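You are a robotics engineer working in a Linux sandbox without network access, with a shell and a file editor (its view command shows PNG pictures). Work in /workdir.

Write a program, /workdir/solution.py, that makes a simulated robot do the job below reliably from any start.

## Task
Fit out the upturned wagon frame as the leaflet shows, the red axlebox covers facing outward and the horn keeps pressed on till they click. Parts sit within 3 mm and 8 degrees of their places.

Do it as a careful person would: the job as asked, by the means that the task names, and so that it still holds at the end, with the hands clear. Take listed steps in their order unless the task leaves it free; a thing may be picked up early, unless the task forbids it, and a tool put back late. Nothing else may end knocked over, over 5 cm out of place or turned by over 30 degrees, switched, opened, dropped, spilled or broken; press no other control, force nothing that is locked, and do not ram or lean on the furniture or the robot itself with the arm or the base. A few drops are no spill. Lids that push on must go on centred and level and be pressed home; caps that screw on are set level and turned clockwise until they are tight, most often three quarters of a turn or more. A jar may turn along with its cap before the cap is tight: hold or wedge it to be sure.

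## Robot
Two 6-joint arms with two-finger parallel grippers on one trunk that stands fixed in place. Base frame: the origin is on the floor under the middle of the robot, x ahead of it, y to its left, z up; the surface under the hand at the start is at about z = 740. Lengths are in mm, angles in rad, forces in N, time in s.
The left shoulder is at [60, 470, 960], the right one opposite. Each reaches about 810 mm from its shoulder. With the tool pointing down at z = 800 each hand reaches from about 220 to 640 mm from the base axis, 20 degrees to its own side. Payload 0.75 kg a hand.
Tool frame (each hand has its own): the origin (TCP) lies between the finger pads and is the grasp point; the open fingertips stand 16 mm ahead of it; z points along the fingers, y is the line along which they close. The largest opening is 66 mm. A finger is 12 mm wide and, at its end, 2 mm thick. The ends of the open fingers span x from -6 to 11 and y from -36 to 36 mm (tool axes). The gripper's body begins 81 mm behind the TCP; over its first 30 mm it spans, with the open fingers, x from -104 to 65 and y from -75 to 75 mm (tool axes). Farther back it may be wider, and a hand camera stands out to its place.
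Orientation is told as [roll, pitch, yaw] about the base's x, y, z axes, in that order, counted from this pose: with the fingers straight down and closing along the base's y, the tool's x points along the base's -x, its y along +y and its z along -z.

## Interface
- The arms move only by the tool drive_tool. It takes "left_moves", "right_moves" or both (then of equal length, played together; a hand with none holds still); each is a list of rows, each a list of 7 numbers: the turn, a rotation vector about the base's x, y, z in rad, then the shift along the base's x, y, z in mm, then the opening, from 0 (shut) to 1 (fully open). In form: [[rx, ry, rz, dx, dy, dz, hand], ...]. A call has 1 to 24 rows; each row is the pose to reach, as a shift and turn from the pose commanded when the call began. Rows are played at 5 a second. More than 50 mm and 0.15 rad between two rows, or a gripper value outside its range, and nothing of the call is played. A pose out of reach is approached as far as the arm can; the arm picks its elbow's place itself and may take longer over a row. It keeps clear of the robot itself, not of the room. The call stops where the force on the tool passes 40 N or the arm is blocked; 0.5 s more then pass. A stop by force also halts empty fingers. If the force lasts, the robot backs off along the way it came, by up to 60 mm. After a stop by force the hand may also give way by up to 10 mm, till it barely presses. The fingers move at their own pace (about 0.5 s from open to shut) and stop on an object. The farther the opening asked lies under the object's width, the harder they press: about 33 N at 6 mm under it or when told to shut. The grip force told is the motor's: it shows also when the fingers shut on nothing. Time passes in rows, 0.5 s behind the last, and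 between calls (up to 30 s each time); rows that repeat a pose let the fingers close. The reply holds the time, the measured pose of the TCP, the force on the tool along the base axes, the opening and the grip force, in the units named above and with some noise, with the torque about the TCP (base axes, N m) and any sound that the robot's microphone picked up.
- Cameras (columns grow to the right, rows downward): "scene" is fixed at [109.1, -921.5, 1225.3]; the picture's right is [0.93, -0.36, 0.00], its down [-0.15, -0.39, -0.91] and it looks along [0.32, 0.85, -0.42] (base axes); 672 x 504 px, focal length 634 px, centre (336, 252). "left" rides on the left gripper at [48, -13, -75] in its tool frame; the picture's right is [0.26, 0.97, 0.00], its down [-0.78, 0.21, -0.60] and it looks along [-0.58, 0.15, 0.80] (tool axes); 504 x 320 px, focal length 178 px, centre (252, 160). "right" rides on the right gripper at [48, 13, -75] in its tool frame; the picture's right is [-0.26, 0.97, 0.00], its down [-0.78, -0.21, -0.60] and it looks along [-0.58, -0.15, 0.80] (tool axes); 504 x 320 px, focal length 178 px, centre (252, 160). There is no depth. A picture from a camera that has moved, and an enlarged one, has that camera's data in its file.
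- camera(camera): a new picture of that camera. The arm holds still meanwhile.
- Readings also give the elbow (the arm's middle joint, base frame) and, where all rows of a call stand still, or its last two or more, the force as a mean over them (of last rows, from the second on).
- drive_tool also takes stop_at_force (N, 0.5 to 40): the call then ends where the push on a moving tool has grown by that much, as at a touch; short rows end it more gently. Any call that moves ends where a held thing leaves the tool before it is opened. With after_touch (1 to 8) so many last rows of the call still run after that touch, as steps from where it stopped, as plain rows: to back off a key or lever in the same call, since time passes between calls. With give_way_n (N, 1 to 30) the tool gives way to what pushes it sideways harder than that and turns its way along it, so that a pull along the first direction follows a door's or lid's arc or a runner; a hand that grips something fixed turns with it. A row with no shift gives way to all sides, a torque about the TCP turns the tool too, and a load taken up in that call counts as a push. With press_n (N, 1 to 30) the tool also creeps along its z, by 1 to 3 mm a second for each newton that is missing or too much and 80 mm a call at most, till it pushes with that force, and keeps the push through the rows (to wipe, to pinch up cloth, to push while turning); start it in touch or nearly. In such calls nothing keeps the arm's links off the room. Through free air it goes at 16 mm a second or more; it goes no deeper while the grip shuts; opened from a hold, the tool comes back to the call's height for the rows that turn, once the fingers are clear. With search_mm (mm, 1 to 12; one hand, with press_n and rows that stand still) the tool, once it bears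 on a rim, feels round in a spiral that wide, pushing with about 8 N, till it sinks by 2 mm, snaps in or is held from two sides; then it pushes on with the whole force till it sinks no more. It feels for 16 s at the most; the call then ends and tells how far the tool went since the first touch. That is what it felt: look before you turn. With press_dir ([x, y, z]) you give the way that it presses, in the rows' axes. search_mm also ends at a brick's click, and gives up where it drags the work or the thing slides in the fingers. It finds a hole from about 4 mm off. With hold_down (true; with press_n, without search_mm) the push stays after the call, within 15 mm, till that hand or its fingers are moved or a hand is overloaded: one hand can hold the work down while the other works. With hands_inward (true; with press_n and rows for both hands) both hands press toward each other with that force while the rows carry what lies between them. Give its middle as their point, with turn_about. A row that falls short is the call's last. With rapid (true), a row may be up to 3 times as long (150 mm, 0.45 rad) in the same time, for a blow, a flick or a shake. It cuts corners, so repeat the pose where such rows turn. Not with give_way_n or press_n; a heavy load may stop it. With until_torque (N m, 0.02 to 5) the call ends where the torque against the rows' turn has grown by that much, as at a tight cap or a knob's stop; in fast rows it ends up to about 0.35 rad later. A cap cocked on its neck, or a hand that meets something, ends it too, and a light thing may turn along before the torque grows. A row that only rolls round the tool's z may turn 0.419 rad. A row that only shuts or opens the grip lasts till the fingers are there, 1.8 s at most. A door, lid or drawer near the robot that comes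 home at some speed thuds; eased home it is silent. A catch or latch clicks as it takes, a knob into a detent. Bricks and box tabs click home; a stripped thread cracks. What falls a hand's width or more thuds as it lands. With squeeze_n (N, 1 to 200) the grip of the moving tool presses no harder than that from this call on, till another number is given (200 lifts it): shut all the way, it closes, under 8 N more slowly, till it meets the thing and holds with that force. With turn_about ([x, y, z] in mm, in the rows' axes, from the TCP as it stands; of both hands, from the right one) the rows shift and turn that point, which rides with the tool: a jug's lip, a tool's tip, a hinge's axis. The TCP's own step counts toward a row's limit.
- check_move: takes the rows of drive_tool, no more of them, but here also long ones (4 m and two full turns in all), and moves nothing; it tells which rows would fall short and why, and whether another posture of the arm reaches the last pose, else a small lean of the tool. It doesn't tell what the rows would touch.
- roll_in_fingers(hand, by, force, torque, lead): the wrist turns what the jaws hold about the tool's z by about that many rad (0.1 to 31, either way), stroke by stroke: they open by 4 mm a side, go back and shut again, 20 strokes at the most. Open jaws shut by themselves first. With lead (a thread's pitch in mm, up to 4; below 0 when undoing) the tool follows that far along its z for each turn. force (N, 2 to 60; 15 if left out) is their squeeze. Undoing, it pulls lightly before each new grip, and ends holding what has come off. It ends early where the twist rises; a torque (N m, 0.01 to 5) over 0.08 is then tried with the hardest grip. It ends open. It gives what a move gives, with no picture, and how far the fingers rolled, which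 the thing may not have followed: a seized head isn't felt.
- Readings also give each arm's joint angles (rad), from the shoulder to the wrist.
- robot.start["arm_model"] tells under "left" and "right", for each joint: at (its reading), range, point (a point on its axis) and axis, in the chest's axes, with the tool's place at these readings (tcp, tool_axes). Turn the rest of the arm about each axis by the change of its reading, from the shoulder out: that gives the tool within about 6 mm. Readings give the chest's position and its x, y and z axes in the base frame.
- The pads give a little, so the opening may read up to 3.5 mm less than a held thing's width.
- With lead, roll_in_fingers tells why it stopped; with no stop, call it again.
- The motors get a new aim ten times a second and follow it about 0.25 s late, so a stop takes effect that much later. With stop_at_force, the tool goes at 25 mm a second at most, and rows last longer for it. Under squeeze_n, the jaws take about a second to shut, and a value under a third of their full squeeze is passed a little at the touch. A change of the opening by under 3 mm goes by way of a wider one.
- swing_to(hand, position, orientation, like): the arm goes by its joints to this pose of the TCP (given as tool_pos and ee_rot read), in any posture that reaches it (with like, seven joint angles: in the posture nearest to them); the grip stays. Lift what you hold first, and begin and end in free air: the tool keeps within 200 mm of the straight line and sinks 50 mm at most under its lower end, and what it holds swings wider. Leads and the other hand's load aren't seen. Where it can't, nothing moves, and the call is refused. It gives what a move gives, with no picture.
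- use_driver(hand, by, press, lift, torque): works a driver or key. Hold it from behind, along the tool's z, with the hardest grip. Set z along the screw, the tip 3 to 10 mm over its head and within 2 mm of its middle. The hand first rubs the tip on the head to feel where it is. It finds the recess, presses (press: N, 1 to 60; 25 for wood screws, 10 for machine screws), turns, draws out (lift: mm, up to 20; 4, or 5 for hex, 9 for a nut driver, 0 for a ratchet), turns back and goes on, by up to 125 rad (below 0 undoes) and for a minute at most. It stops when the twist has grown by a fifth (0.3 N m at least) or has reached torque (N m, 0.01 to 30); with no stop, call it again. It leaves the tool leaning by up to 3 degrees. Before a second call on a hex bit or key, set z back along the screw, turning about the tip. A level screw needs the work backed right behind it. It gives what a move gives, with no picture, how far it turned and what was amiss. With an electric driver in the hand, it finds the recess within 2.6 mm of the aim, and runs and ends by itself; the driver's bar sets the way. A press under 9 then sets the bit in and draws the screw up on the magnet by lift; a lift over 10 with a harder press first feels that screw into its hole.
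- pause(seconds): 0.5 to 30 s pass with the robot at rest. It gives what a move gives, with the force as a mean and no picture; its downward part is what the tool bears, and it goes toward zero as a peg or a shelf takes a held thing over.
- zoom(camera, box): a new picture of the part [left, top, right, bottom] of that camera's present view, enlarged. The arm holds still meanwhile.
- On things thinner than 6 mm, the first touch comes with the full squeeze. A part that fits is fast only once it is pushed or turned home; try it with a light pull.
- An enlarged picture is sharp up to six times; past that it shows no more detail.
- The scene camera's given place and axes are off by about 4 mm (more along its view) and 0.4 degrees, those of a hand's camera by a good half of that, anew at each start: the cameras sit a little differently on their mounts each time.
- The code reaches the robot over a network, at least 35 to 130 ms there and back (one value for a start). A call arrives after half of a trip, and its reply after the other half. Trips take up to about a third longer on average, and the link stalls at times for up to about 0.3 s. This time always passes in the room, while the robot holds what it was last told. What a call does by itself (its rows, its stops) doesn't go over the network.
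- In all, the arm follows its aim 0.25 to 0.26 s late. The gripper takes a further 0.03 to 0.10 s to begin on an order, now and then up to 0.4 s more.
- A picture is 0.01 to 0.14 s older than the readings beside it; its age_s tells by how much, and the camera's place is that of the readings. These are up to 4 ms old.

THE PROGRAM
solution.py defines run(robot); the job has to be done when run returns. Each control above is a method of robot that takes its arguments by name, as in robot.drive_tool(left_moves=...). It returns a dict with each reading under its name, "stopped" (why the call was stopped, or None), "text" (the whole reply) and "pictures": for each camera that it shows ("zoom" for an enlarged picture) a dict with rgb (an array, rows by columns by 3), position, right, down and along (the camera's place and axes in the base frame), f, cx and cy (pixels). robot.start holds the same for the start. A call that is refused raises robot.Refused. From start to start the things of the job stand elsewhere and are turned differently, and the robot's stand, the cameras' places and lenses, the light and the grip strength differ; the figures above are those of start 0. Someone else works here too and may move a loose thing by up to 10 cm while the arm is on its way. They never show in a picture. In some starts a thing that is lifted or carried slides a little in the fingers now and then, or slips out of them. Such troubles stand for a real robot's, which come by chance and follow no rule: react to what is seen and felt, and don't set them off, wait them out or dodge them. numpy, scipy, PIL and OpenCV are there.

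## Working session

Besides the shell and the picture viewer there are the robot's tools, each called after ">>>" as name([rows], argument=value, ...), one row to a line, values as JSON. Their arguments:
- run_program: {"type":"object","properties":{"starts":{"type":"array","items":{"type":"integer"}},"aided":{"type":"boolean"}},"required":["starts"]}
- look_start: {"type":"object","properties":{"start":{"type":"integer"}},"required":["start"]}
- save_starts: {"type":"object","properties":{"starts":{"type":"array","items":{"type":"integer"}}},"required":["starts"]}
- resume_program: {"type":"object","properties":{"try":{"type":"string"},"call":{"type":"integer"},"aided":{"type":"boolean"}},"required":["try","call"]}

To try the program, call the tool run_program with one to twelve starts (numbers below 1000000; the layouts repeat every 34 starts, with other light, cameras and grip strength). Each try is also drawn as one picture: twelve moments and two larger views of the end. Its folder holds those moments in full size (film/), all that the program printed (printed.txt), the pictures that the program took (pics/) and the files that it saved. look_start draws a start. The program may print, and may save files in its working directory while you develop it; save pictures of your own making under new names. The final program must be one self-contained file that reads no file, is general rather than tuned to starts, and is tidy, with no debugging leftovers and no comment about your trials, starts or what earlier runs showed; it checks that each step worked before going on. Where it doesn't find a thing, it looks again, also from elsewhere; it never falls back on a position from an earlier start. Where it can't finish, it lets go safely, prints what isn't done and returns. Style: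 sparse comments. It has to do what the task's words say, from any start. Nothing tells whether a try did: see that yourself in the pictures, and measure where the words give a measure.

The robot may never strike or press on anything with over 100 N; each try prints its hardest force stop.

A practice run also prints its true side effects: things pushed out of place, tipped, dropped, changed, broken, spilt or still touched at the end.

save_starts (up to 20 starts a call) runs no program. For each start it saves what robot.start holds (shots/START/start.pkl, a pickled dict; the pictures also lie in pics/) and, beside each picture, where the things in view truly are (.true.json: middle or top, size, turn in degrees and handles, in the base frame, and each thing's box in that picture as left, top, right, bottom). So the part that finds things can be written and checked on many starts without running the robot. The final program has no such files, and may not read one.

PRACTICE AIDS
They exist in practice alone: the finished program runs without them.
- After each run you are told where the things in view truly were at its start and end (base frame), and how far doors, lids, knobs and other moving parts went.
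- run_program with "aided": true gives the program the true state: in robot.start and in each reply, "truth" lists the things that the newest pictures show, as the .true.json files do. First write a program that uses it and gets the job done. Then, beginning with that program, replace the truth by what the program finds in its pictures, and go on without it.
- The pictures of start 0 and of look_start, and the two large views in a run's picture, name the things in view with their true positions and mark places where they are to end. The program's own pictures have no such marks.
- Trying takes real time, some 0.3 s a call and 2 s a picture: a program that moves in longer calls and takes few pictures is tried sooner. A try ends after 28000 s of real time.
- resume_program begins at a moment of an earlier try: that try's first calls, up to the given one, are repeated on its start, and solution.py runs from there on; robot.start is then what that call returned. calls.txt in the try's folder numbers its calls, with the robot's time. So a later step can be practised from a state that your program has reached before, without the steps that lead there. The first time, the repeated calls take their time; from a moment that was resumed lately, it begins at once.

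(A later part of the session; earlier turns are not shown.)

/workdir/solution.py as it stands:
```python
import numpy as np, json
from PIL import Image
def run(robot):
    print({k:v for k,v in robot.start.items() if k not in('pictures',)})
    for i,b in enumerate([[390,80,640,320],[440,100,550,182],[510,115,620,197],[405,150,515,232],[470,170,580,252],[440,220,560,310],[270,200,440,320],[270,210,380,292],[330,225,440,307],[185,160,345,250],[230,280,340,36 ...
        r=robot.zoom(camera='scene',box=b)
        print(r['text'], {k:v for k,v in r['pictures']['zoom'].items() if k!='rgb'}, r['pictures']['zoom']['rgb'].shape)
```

View /workdir/tmp/a.png

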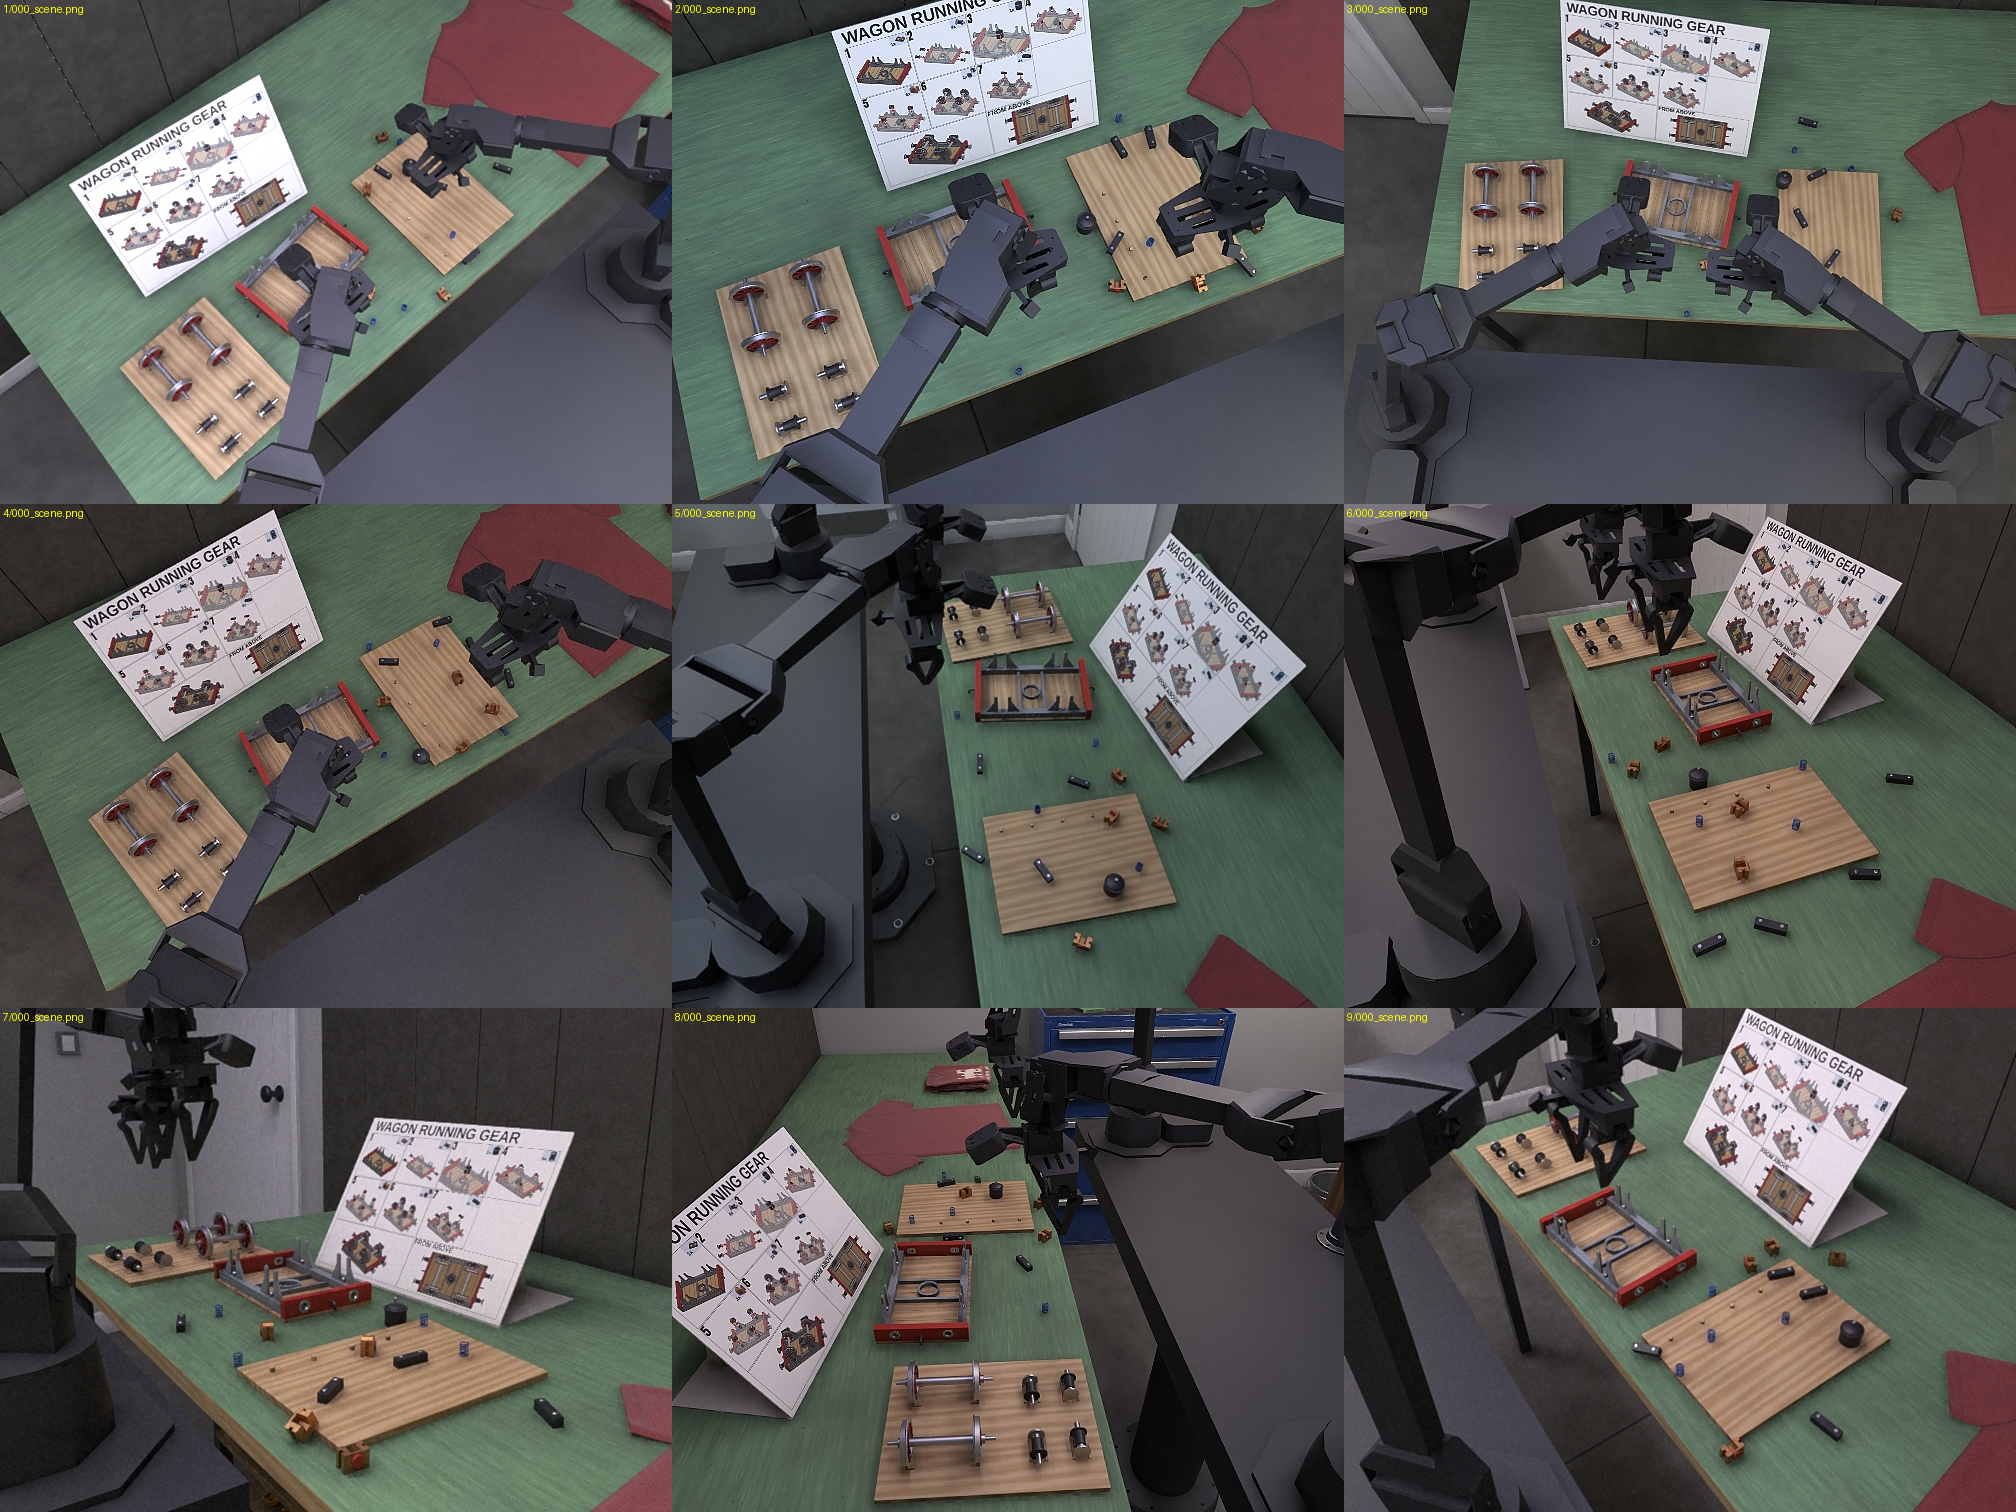

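View /workdir/tmp/b.png

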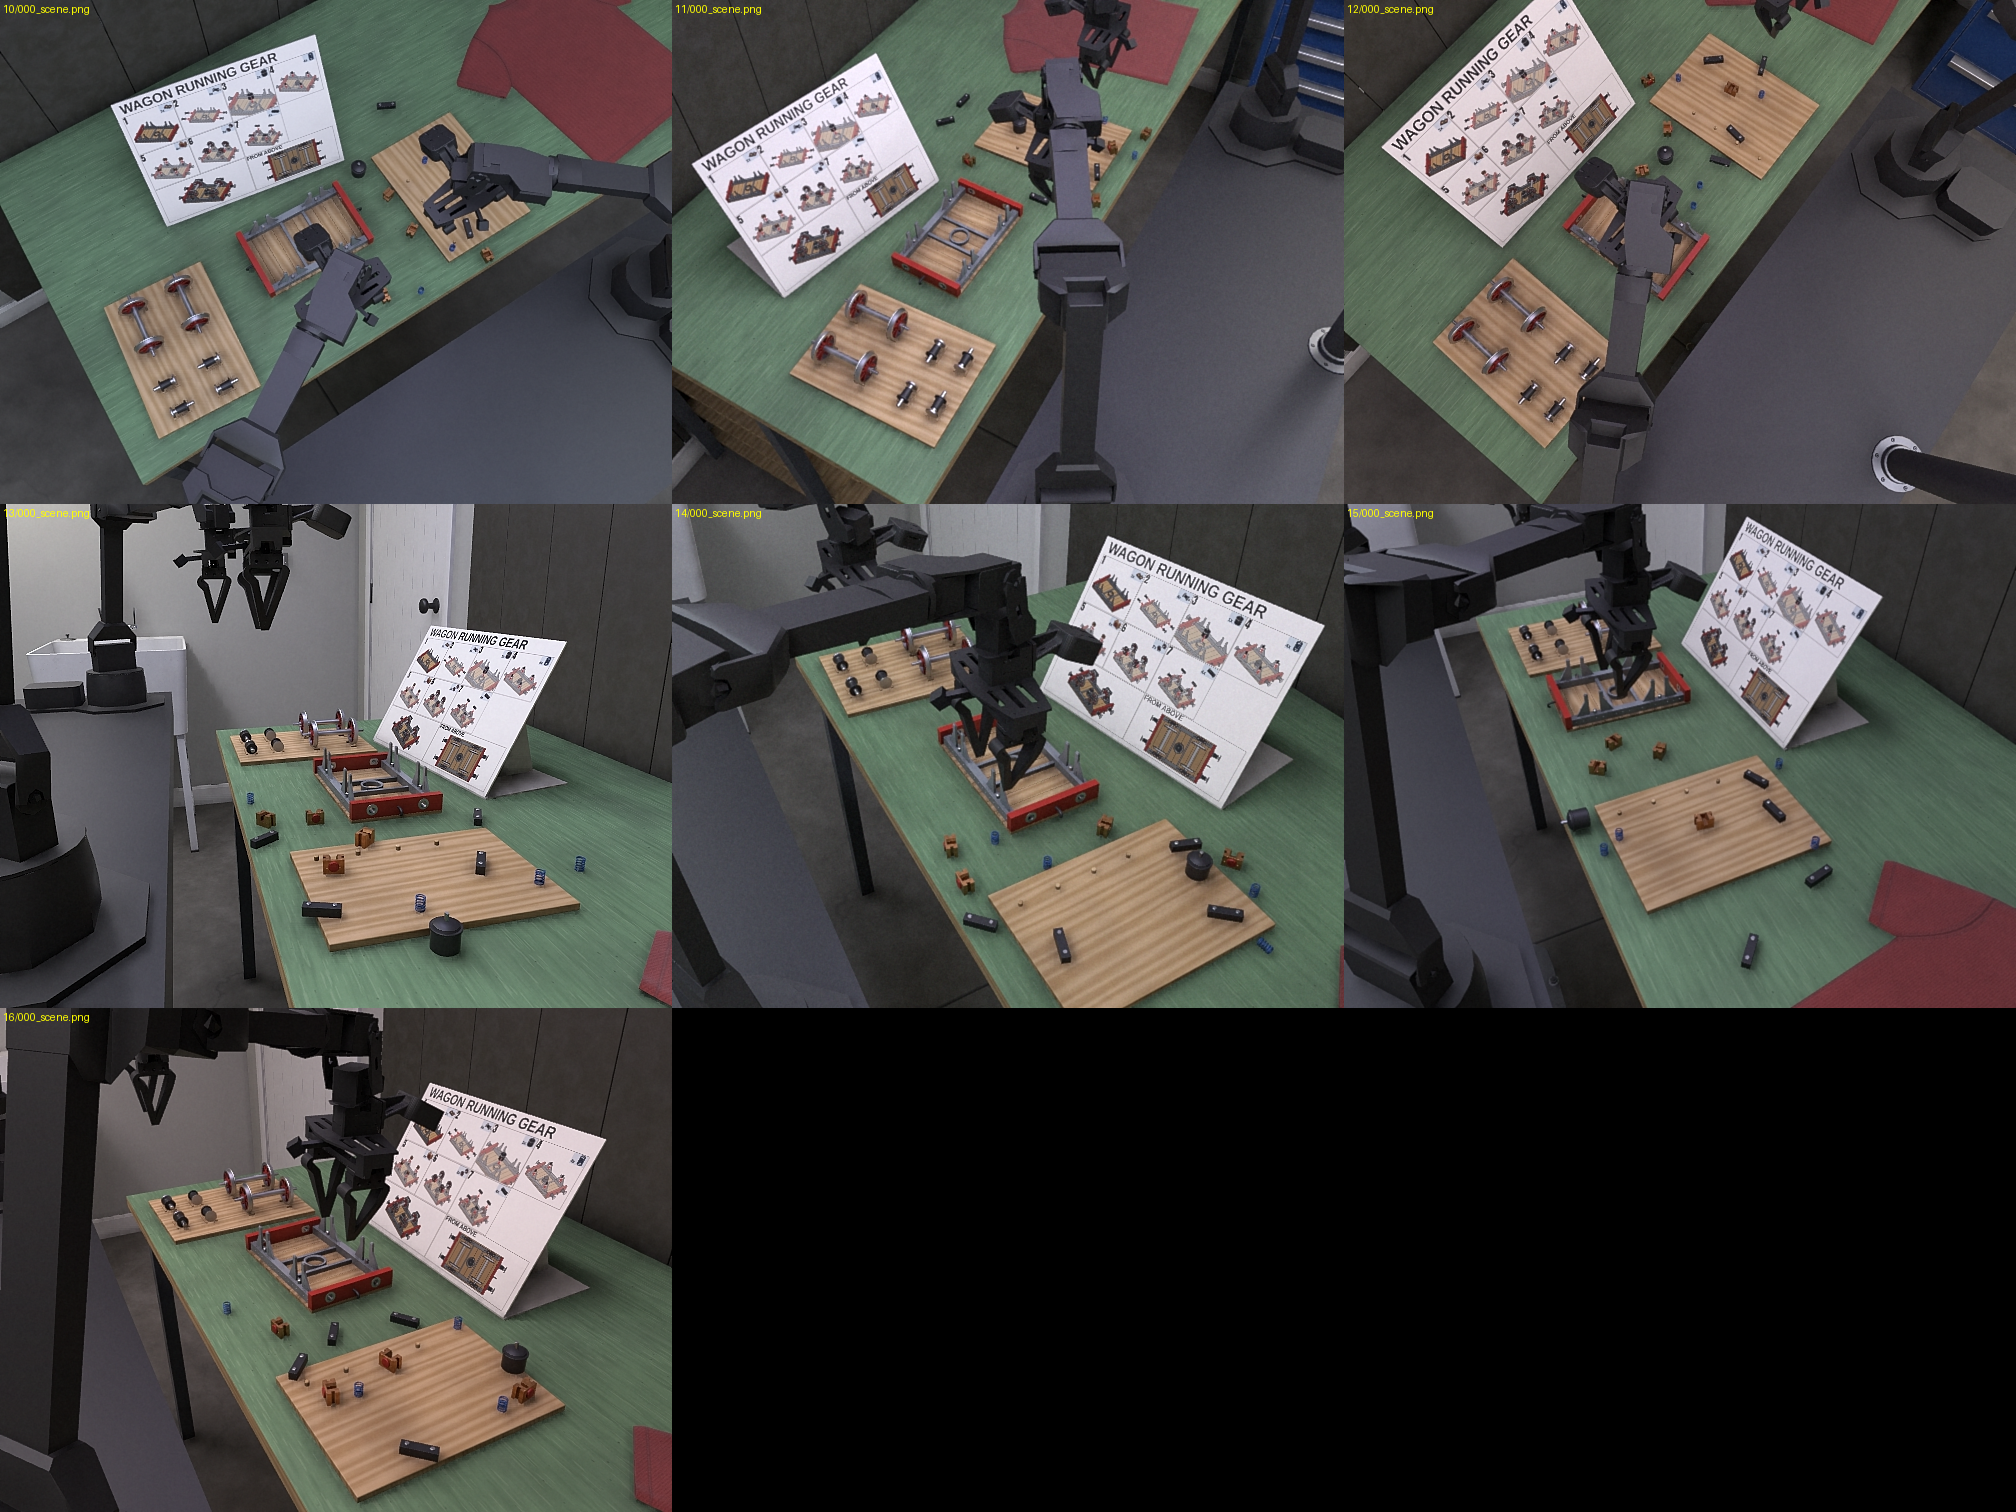

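```bash
cd /workdir; python3 - <<'E'
import json,glob
for s in range(17):
    T={}
    for f in glob.glob(f'shots/{s}/pics/*.true.json'):
        for t in json.load(open(f))['things']:
            T[(t['name'],tuple(t['centre']))]=t
    print('---',s)
    by={}
    for (n,c),t in sorted(T.items()):
        by.setdefault(n,[]).append('(%d,%d,%d y%d%s)'%(*c,t['yaw'],(' T%d'%t['tilt']) if t['tilt'] and n not in('buffer','wheelset') else ''))
    for n in by:
        if n in ('buffer','wheelset'): by[n]=by[n][:1]
    print(' | '.join(n[:7]+' '+' '.join(v) for n,v in by.items()))
E
python3 -c "
import cv2,scipy,numpy;print(cv2.__version__,scipy.__version__,numpy.__version__)"; pip list 2>/dev/null; which gcc g++ cc; lscpu | head -20
```

```text
--- 0
axle sp (377,-80,749 y61) (540,-432,759 y-112) (588,-313,749 y28) (599,-257,746 y-92 T90) | axlebox (296,-80,750 y-4) (307,-153,750 y61) (355,-281,760 y38) (460,-325,760 y-105) | brake c (460,-221,771 y65) | buffer (304,349,762 y3) | wagon f (494,9,774 y-84) | wheelse (487,367,781 y-87)
--- 1
axle sp (332,-100,749 y-84) (352,-31,749 y-13) (383,-292,759 y-175) (637,-374,749 y142) | axlebox (298,-181,750 y177) (401,-67,750 y-62) (588,-226,760 y131) (672,-351,750 y-105) | brake c (565,-335,771 y-112) | buffer (348,338,762 y3) | wagon f (535,6,774 y-82) | wheelse (532,356,781 y-87)
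--- 2
axle sp (289,111,749 y-109) (405,42,749 y178) (416,-185,759 y91) (673,-244,749 y67) | axlebox (318,-231,755 y178 T28) (364,-98,750 y-114) (382,-377,750 y-169) (443,-298,760 y113) | brake c (490,-95,761 y79) | buffer (336,474,762 y1) | wagon f (533,128,774 y-88) | wheelse (520,485,781 y-89)
--- 3
axle sp (289,-28,749 y119) (389,34,749 y-26) (637,-376,749 y-39) (676,-250,749 y12) | axlebox (313,-278,750 y-102) (314,-413,754 y6 T23) (397,-65,750 y104) (532,-472,750 y161) | brake c (594,-224,771 y-69) | buffer (344,390,762 y6) | wagon f (525,7,774 y-99) | wheelse (526,417,781 y-84)
--- 4
axle sp (319,-389,746 y-88 T90) (404,-138,749 y-161) (567,-381,759 y120) (642,-250,749 y167) | axlebox (331,-286,760 y-80) (372,-391,760 y46) (470,-371,760 y-13) (506,-203,756 y62 T26) | brake c (359,-197,765 y-108 T23) | buffer (341,330,762 y11) | wagon f (512,-19,774 y-91) | wheelse (520,372,781 y-79)
--- 5
axle sp (363,-5,749 y-9) (484,-272,759 y158) (634,-416,759 y7) (638,-132,749 y91) | axlebox (504,-521,750 y-31) (617,-313,760 y38) (659,-223,750 y-63) (703,-338,750 y-42) | brake c (579,-443,771 y-70) | buffer (391,315,762 y4) | wagon f (535,32,774 y-9) | wheelse (575,335,781 y-86)
--- 6
axle sp (300,-85,749 y135) (392,-291,759 y-147) (533,-348,759 y12) (613,-227,759 y79) | axlebox (329,-127,750 y-122) (399,-79,750 y16) (417,-398,760 y79) (464,-285,760 y-155) | brake c (427,-196,761 y-166) | buffer (342,393,762 y4) | wagon f (535,34,774 y-85) | wheelse (525,416,781 y-86)
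--- 7
axle sp (342,-245,749 y66) (399,-66,749 y129) (579,-395,759 y-8) (605,-290,759 y24) | axlebox (318,-435,756 y-165 T30) (330,-507,750 y-6) (417,-181,750 y-115) (486,-322,760 y48) | brake c (593,-243,761 y-167) | buffer (357,302,762 y3) | wagon f (544,-23,774 y-91) | wheelse (541,319,781 y-87)
--- 8
axle sp (340,40,749 y-103) (509,-285,759 y6) (598,-258,759 y-84) | axlebox (305,-322,750 y-132) (312,-188,750 y44) (480,-367,760 y35) (649,-239,750 y113) | brake c (406,-362,771 y136) | buffer (329,221,762 y-1) | horn ke (364,-99,746 y117) | wagon f (551,-23,774 y-92) | wheelse (513,221,781 y-91)
--- 9
axle sp (385,-359,759 y-126) (459,-334,759 y148) (523,-253,749 y-1) (572,-371,759 y169) | axlebox (370,-495,750 y1) (613,-238,750 y-114) (674,-227,750 y74) (743,-314,750 y136) | brake c (624,-453,771 y103) | buffer (403,329,762 y0) | wagon f (454,-66,774 y-85) | wheelse (588,238,781 y-90)
--- 10
axle sp (310,-128,749 y45) (350,-236,759 y66) (452,-398,759 y-1) (554,-309,759 y102) | axlebox (298,-292,750 y-9) (341,-56,750 y166) (433,-189,750 y119) (530,-194,753 y-150 T90) | brake c (617,-173,761 y93) | buffer (354,310,762 y-5) | wagon f (539,16,774 y-92) | wheelse (538,297,781 y-95)
--- 11
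axle sp (292,-361,749 y-38) (367,-159,749 y-168) (396,-426,759 y-102) | axlebox (297,-438,750 y84) (311,-190,750 y120) (343,-347,760 y129) (612,-163,750 y172) | brake c (560,-307,771 y47) | buffer (347,375,762 y2) | horn ke (420,-139,746 y0) | wagon f (513,38,774 y88) | wheelse (531,389,781 y-88)
--- 12
axle sp (357,-182,749 y-174) (374,-226,749 y-20) (393,-473,759 y85) (561,-395,759 y-113) | axlebox (452,-444,760 y7) (490,-178,750 y51) (506,-287,750 y-50) (613,-354,750 y-109) | brake c (470,-233,761 y-63) | buffer (311,198,762 y-3) | wagon f (410,-61,774 y1) | wheelse (495,192,781 y-93)
--- 13
axle sp (303,5,749 y-160) (445,-400,759 y-118) (609,-384,759 y-4) (692,-352,749 y145) | axlebox (316,-94,750 y127) (374,-287,760 y-13) (391,-108,750 y-2) (436,-220,760 y-139) | brake c (448,-459,761 y-78) | buffer (338,369,762 y1) | wagon f (521,-1,774 y-89) | wheelse (522,379,781 y-89)
--- 14
axle sp (439,-226,749 y179) (480,-304,749 y135) (646,-551,746 y4 T90) (696,-481,749 y68) | axlebox (363,-280,750 y-92) (375,-210,750 y-108) (590,-284,750 y-145) (708,-425,750 y-54) | brake c (648,-420,771 y-90) | buffer (388,227,762 y-4) | wagon f (543,-99,774 y-90) | wheelse (572,218,781 y-94)
--- 15
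axle sp (314,-258,749 y149) (342,-248,759 y116) (598,-384,759 y-120) (653,-200,749 y-152) | axlebox (366,-80,750 y143) (414,-25,750 y-161) (469,-276,760 y171) (478,-83,750 y-134) | brake c (291,-189,757 y-88 T86) | buffer (363,318,762 y-1) | wagon f (477,121,774 y178) | wheelse (548,317,781 y-91)
--- 16
axle sp (328,25,749 y125) (410,-248,759 y2) (553,-354,759 y-115) (613,-189,759 y35) | axlebox (375,-237,760 y-104) (379,-65,750 y-81) (475,-218,760 y-74) (593,-349,760 y10) | brake c (622,-298,771 y96) | buffer (346,351,762 y0) | wagon f (514,89,774 y-86) | wheelse (530,355,781 y-90)
4.12.0 1.16.1 2.3.5which: no gcc in (/usr/local/sbin:/usr/local/bin:/usr/sbin:/usr/bin:/sbin:/bin)
which: no g++ in (/usr/local/sbin:/usr/local/bin:/usr/sbin:/usr/bin:/sbin:/bin)
which: no cc in (/usr/local/sbin:/usr/local/bin:/usr/sbin:/usr/bin:/sbin:/bin)
bash: lscpu: command not found
```

View /workdir/runs/002_start0/film.png

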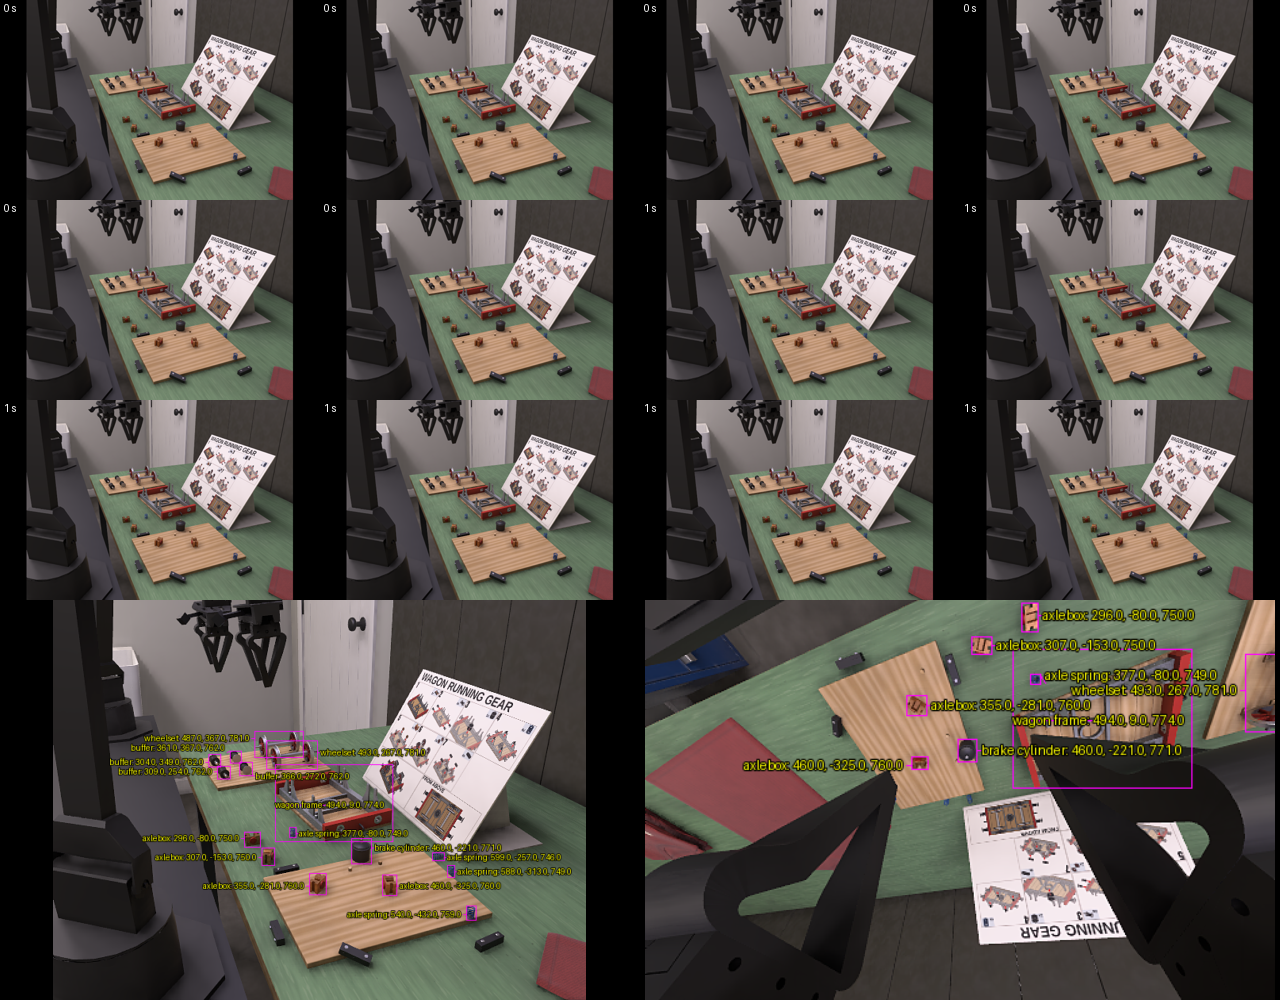

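```bash
cd /workdir; mkdir -p exp; cat > exp/base.py <<'E'
import numpy as np, pickle, time
from scipy.spatial.transform import Rotation as Rot
DOWN=np.diag([-1.,1,-1])
LOG=[]
class B:
    def __init__(s,robot):
        s.r=robot; s.last=robot.start; s.grip={'left':1.,'right':1.}; s.n=0; s.tag=''
        LOG.append(dict(n=0,name='start',args={},rep={k:v for k,v in robot.start.items() if k!='pictures'}))
    def call(s,name,**a):
        t=time.time()
        r=getattr(s.r,name)(**a); s.n+=1
        if 'left_tool_pos' in r or 'right_tool_pos' in r: s.last={**s.last,**r}
        LOG.append(dict(n=s.n,name=name,tag=s.tag,args=a,dt=time.time()-t,rep={k:v for k,v in r.items() if k!='pictures'},last={k:v for k,v in s.last.items() if k not in('pictures','arm_model','truth','text')},pics={c:{k:v for k,v in p.items() if k!='rgb'} for c,p in r.get('pictures',{}).items()}))
        return r
    def pose(s,h):
        return np.array(s.last[h+'_tool_pos']),Rot.from_euler('xyz',s.last[h+'_ee_rot']).as_matrix()@DOWN
    def rel(s,h,d,w=(0,0,0),step=30,hold=0,**k):
        d=np.array(d,float);w=np.array(w,float)
        n=int(max(1,np.ceil(np.linalg.norm(d)/step),np.ceil(np.linalg.norm(w)/.13)))
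        if n+hold>24:
            s.rel(h,d/2,w/2,step,**k); return s.rel(h,d/2,w/2,step,hold,**k)
        rows=[[*(w*i/n),*(d*i/n),s.grip[h]] for i in range(1,n+1)]
        rows+=rows[-1:]*hold
        return s.call('drive_tool',**{h+'_moves':[[float(x) for x in r] for r in rows]},**k)
    def go(s,h,p,e=(0,0,0),it=1,**k):
        R=Rot.from_euler('xyz',e,degrees=True).as_matrix()@DOWN if np.size(e)==3 else e
        for i in range(it):
            p0,R0=s.pose(h)
            r=s.rel(h,np.array(p)-p0,Rot.from_matrix(R@R0.T).as_rotvec(),**k)
        return r
    def hand(s,h,v,**k):
        s.grip[h]=v; return s.rel(h,(0,0,0),hold=2,**k)
    def cam(s,h): return s.call('camera',camera=h)
    def zoom(s,h,c,z):
        W,H=(672,504) if h=='scene' else (504,320)
        w,hh=W/z/2,H/z/2
        x=min(max(c[0],w),W-w);y=min(max(c[1],hh),H-hh)
        return s.call('zoom',camera=h,box=[int(round(v)) for v in (x-w,y-hh,x+w,y+hh)])
def run(robot):
    try: main(B(robot))
    finally: pickle.dump(LOG,open('log.pkl','wb'))
E
cat > exp/e1.py <<'E'
def main(b):
    h='right'
    r=b.go('left',(300,350,1000)); print(r['text'],r.keys(),r['pictures'].keys())
    r=b.go(h,(400,-60,900)); print(r['text'])
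    r=b.cam(h); print(r['text'],r.keys())
    r=b.zoom(h,(252,160),2); print(r['text'],r.keys(),r['pictures']['zoom']['rgb'].shape)
    r=b.call('zoom',camera=h,box=[0,0,504,320]); print(r['text'],r['pictures']['zoom']['rgb'].shape)
    r=b.call('zoom',camera=h,box=[150,20,350,220]); print(r['text'],r['pictures']['zoom']['rgb'].shape)
    for ax in range(3):
        for d in [1]*8+[-1]*12+[.4]*4:
            p0,R0=b.pose(h)
            v=np.zeros(3);v[ax]=d
            r=b.rel(h,v)
            p1,R1=b.pose(h)
            print(ax,d,np.round(p1-p0,1),np.round(np.degrees(Rot.from_matrix(R1@R0.T).as_rotvec()),2),r[h+'_ft_force'],r[h+'_joint angles'],r['time_s'])
    print([(l['name'],round(l.get('dt',0),2)) for l in LOG[:14]])
E
cat exp/base.py exp/e1.py > solution.py
```

```text
(no output)
```

>>> run_program(starts=[0], aided=true)

```text
start 0: the program ran to its end; ended at 62 s after 78 calls; force stops 0; side effects: none; picture: runs/003_start0/film.png
truly, at the start (base frame, mm): wagon frame middle [494.0, 9.0, 774.0], turned -84.0 degrees; axle spring middle [599.0, -257.0, 746.0], turned -92.0 degrees; axlebox middle [296.0, -80.0, 750.0], turned -4.0 degrees; buffer middle [304.0, 349.0, 762.0], turned 3.0 degrees; axle spring middle [377.0, -80.0, 749.0], turned 61.0 degrees; axlebox middle [355.0, -281.0, 760.0], turned 38.0 degrees; buffer middle [309.0, 254.0, 762.0], turned 3.0 degrees; axle spring middle [588.0, -313.0, 749.0], turned 28.0 degrees; axlebox middle [460.0, -325.0, 760.0], turned -105.0 degrees; buffer middle [361.0, 367.0, 762.0], turned -177.0 degrees; axle spring middle [540.0, -432.0, 759.0], turned -112.0 degrees; axlebox middle [307.0, -153.0, 750.0], turned 61.0 degrees; buffer middle [366.0, 272.0, 762.0],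 turned -177.0 degrees; wheelset middle [487.0, 367.0, 781.0], turned -87.0 degrees; wheelset middle [493.0, 267.0, 781.0], turned -87.0 degrees; brake cylinder middle [460.0, -221.0, 771.0], turned 65.0 degrees
truly, at the end (base frame, mm): wagon frame middle [494.0, 9.0, 774.0], turned -84.0 degrees; axle spring middle [599.0, -257.0, 746.0], turned -92.0 degrees; axlebox middle [296.0, -80.0, 750.0], turned -4.0 degrees; buffer middle [304.0, 349.0, 762.0], turned 3.0 degrees; axle spring middle [377.0, -80.0, 749.0], turned 61.0 degrees; axlebox middle [355.0, -281.0, 760.0], turned 38.0 degrees; buffer middle [309.0, 254.0, 762.0], turned 3.0 degrees; axle spring middle [588.0, -313.0, 749.0], turned 28.0 degrees; axlebox middle [460.0, -325.0, 760.0], turned -105.0 degrees; buffer middle [361.0, 367.0, 762.0], turned -177.0 degrees; axle spring middle [540.0, -432.0, 759.0], turned -112.0 degrees; axlebox middle [307.0, -153.0, 750.0], turned 61.0 degrees; buffer middle [366.0, 272.0, 762.0], turned -177.0 degrees; wheelset middle [487.0, 367.0, 781.0], turned -87.0 degrees; wheelset middle [493.0, 267.0, 781.0], turned -87.0 degrees; brake cylinder middle [460.0, -221.0, 771.0], turned 65.0 degrees
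2.2, 2.4, -5.3] [0.88, 0.688, 0.0, 1.107, 0.0, 1.372, 0.881] 45.7
2 1 [-0.1 -0.6  0.3] [-0.11  0.    0.  ] [0.7, 1.1, -7.1] [0.88, 0.688, 0.0, 1.107, 0.0, 1.375, 0.881] 46.5
2 1 [0.1 0.1 0.4] [0. 0. 0.] [0.7, 0.8, -5.3] [0.88, 0.688, 0.0, 1.105, 0.0, 1.375, 0.881] 47.3
2 1 [0.1 0.2 0.4] [0. 0. 0.] [3.8, 3.7, -5.2] [0.88, 0.688, 0.0, 1.105, 0.0, 1.375, 0.881] 48.1
2 1 [-0.4 -0.5  0.4] [-0.11  0.06  0.06] [-0.2, 1.0, -5.1] [0.88, 0.686, 0.0, 1.105, 0.0, 1.379, 0.881] 48.9
2 1 [0.4 0.3 1.5] [0. 0. 0.] [-0.6, 0.3, -5.6] [0.88, 0.686, 0.0, 1.1, 0.0, 1.384, 0.881] 49.7
2 -1 [0.1 0.1 0.5] [0. 0. 0.] [6.5, 8.4, -2.6] [0.88, 0.686, 0.0, 1.1, 0.0, 1.384, 0.881] 50.5
2 -1 [0.  0.  0.3] [ 0.11 -0.06 -0.  ] [1.7, 0.7, -4.3] [0.88, 0.686, 0.0, 1.1, 0.0, 1.384, 0.881] 51.3
2 -1 [0.2 0.2 0.2] [ 0.11 -0.   -0.  ] [7.8, 9.7, -1.6] [0.88, 0.686, 0.0, 1.098, 0.0, 1.384, 0.881] 52.0
2 -1 [0.1 0.6 0.2] [ 0.06 -0.11 -0.  ] [7.7, 8.4, -1.2] [0.88, 0.684, 0.0, 1.098, 0.0, 1.381, 0.881] 52.9
2 -1 [0.1 0.1 0.1] [-0.   -0.11 -0.06] [6.3, 7.9, -1.4] [0.88, 0.684, 0.0, 1.1, 0.0, 1.381, 0.881] 53.6
2 -1 [0.2 0.3 0.1] [ 0.11 -0.   -0.  ] [4.9, 6.2, -0.9] [0.88, 0.684, 0.0, 1.1, 0.0, 1.379, 0.881] 54.4
2 -1 [0.8 1.  0. ] [ 0.17 -0.17  0.06] [9.1, 11.3, 1.0] [0.88, 0.684, 0.0, 1.1, 0.0, 1.372, 0.881] 55.2
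2 -1 [ 0.   0.  -0.1] [ 0.11 -0.   -0.  ] [9.5, 11.5, 0.7] [0.88, 0.684, 0.0, 1.1, 0.0, 1.372, 0.881] 56.0
2 -1 [-0.3 -0.1 -0.5] [-0.   -0.11 -0.  ] [8.9, 10.7, 1.2] [0.88, 0.684, 0.0, 1.103, 0.0, 1.368, 0.881] 56.8
2 -1 [ 0.2  0.3 -0.3] [ 0.11 -0.11 -0.06] [7.5, 9.9, 0.7] [0.88, 0.684, 0.0, 1.105, 0.0, 1.365, 0.881] 57.6
2 -1 [ 0.   0.  -0.1] [0. 0. 0.] [8.7, 9.6, 1.2] [0.88, 0.682, 0.0, 1.105, 0.0, 1.363, 0.881] 58.4
2 -1 [ 0.2  0.2 -0.6] [ 0.11 -0.06 -0.  ] [7.0, 8.9, 1.4] [0.88, 0.682, 0.0, 1.107, 0.0, 1.36, 0.881] 59.2
2 0.4 [0. 0. 0.] [0. 0. 0.] [4.5, 4.9, 1.0] [0.88, 0.682, 0.0, 1.107, 0.0, 1.36, 0.881] 60.0
2 0.4 [ 0.  -0.1  0. ] [0. 0. 0.] [1.9, 3.4, -0.2] [0.88, 0.682, 0.0, 1.107, 0.0, 1.36, 0.881] 60.8
2 0.4 [-0.3 -0.3 -0.5] [-0.11  0.06  0.  ] [7.9, 9.8, 0.7] [0.88, 0.682, 0.0, 1.108, 0.0, 1.36, 0.881] 61.5
2 0.4 [ 0.  -0.1  0. ] [0. 0. 0.] [4.0, 5.0, -0.3] [0.88, 0.682, 0.0, 1.108, 0.0, 1.36, 0.881] 62.3
[('start', 0), ('drive_tool', 2.07), ('drive_tool', 1.5), ('camera', 0.67), ('zoom', 0.38), ('zoom', 0.35), ('zoom', 0.56), ('drive_tool', 0.78), ('drive_tool', 0.76), ('drive_tool', 0.81), ('drive_tool', 0.59), ('drive_tool', 0.6), ('drive_tool', 0.47), ('drive_tool', 0.6)]
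```

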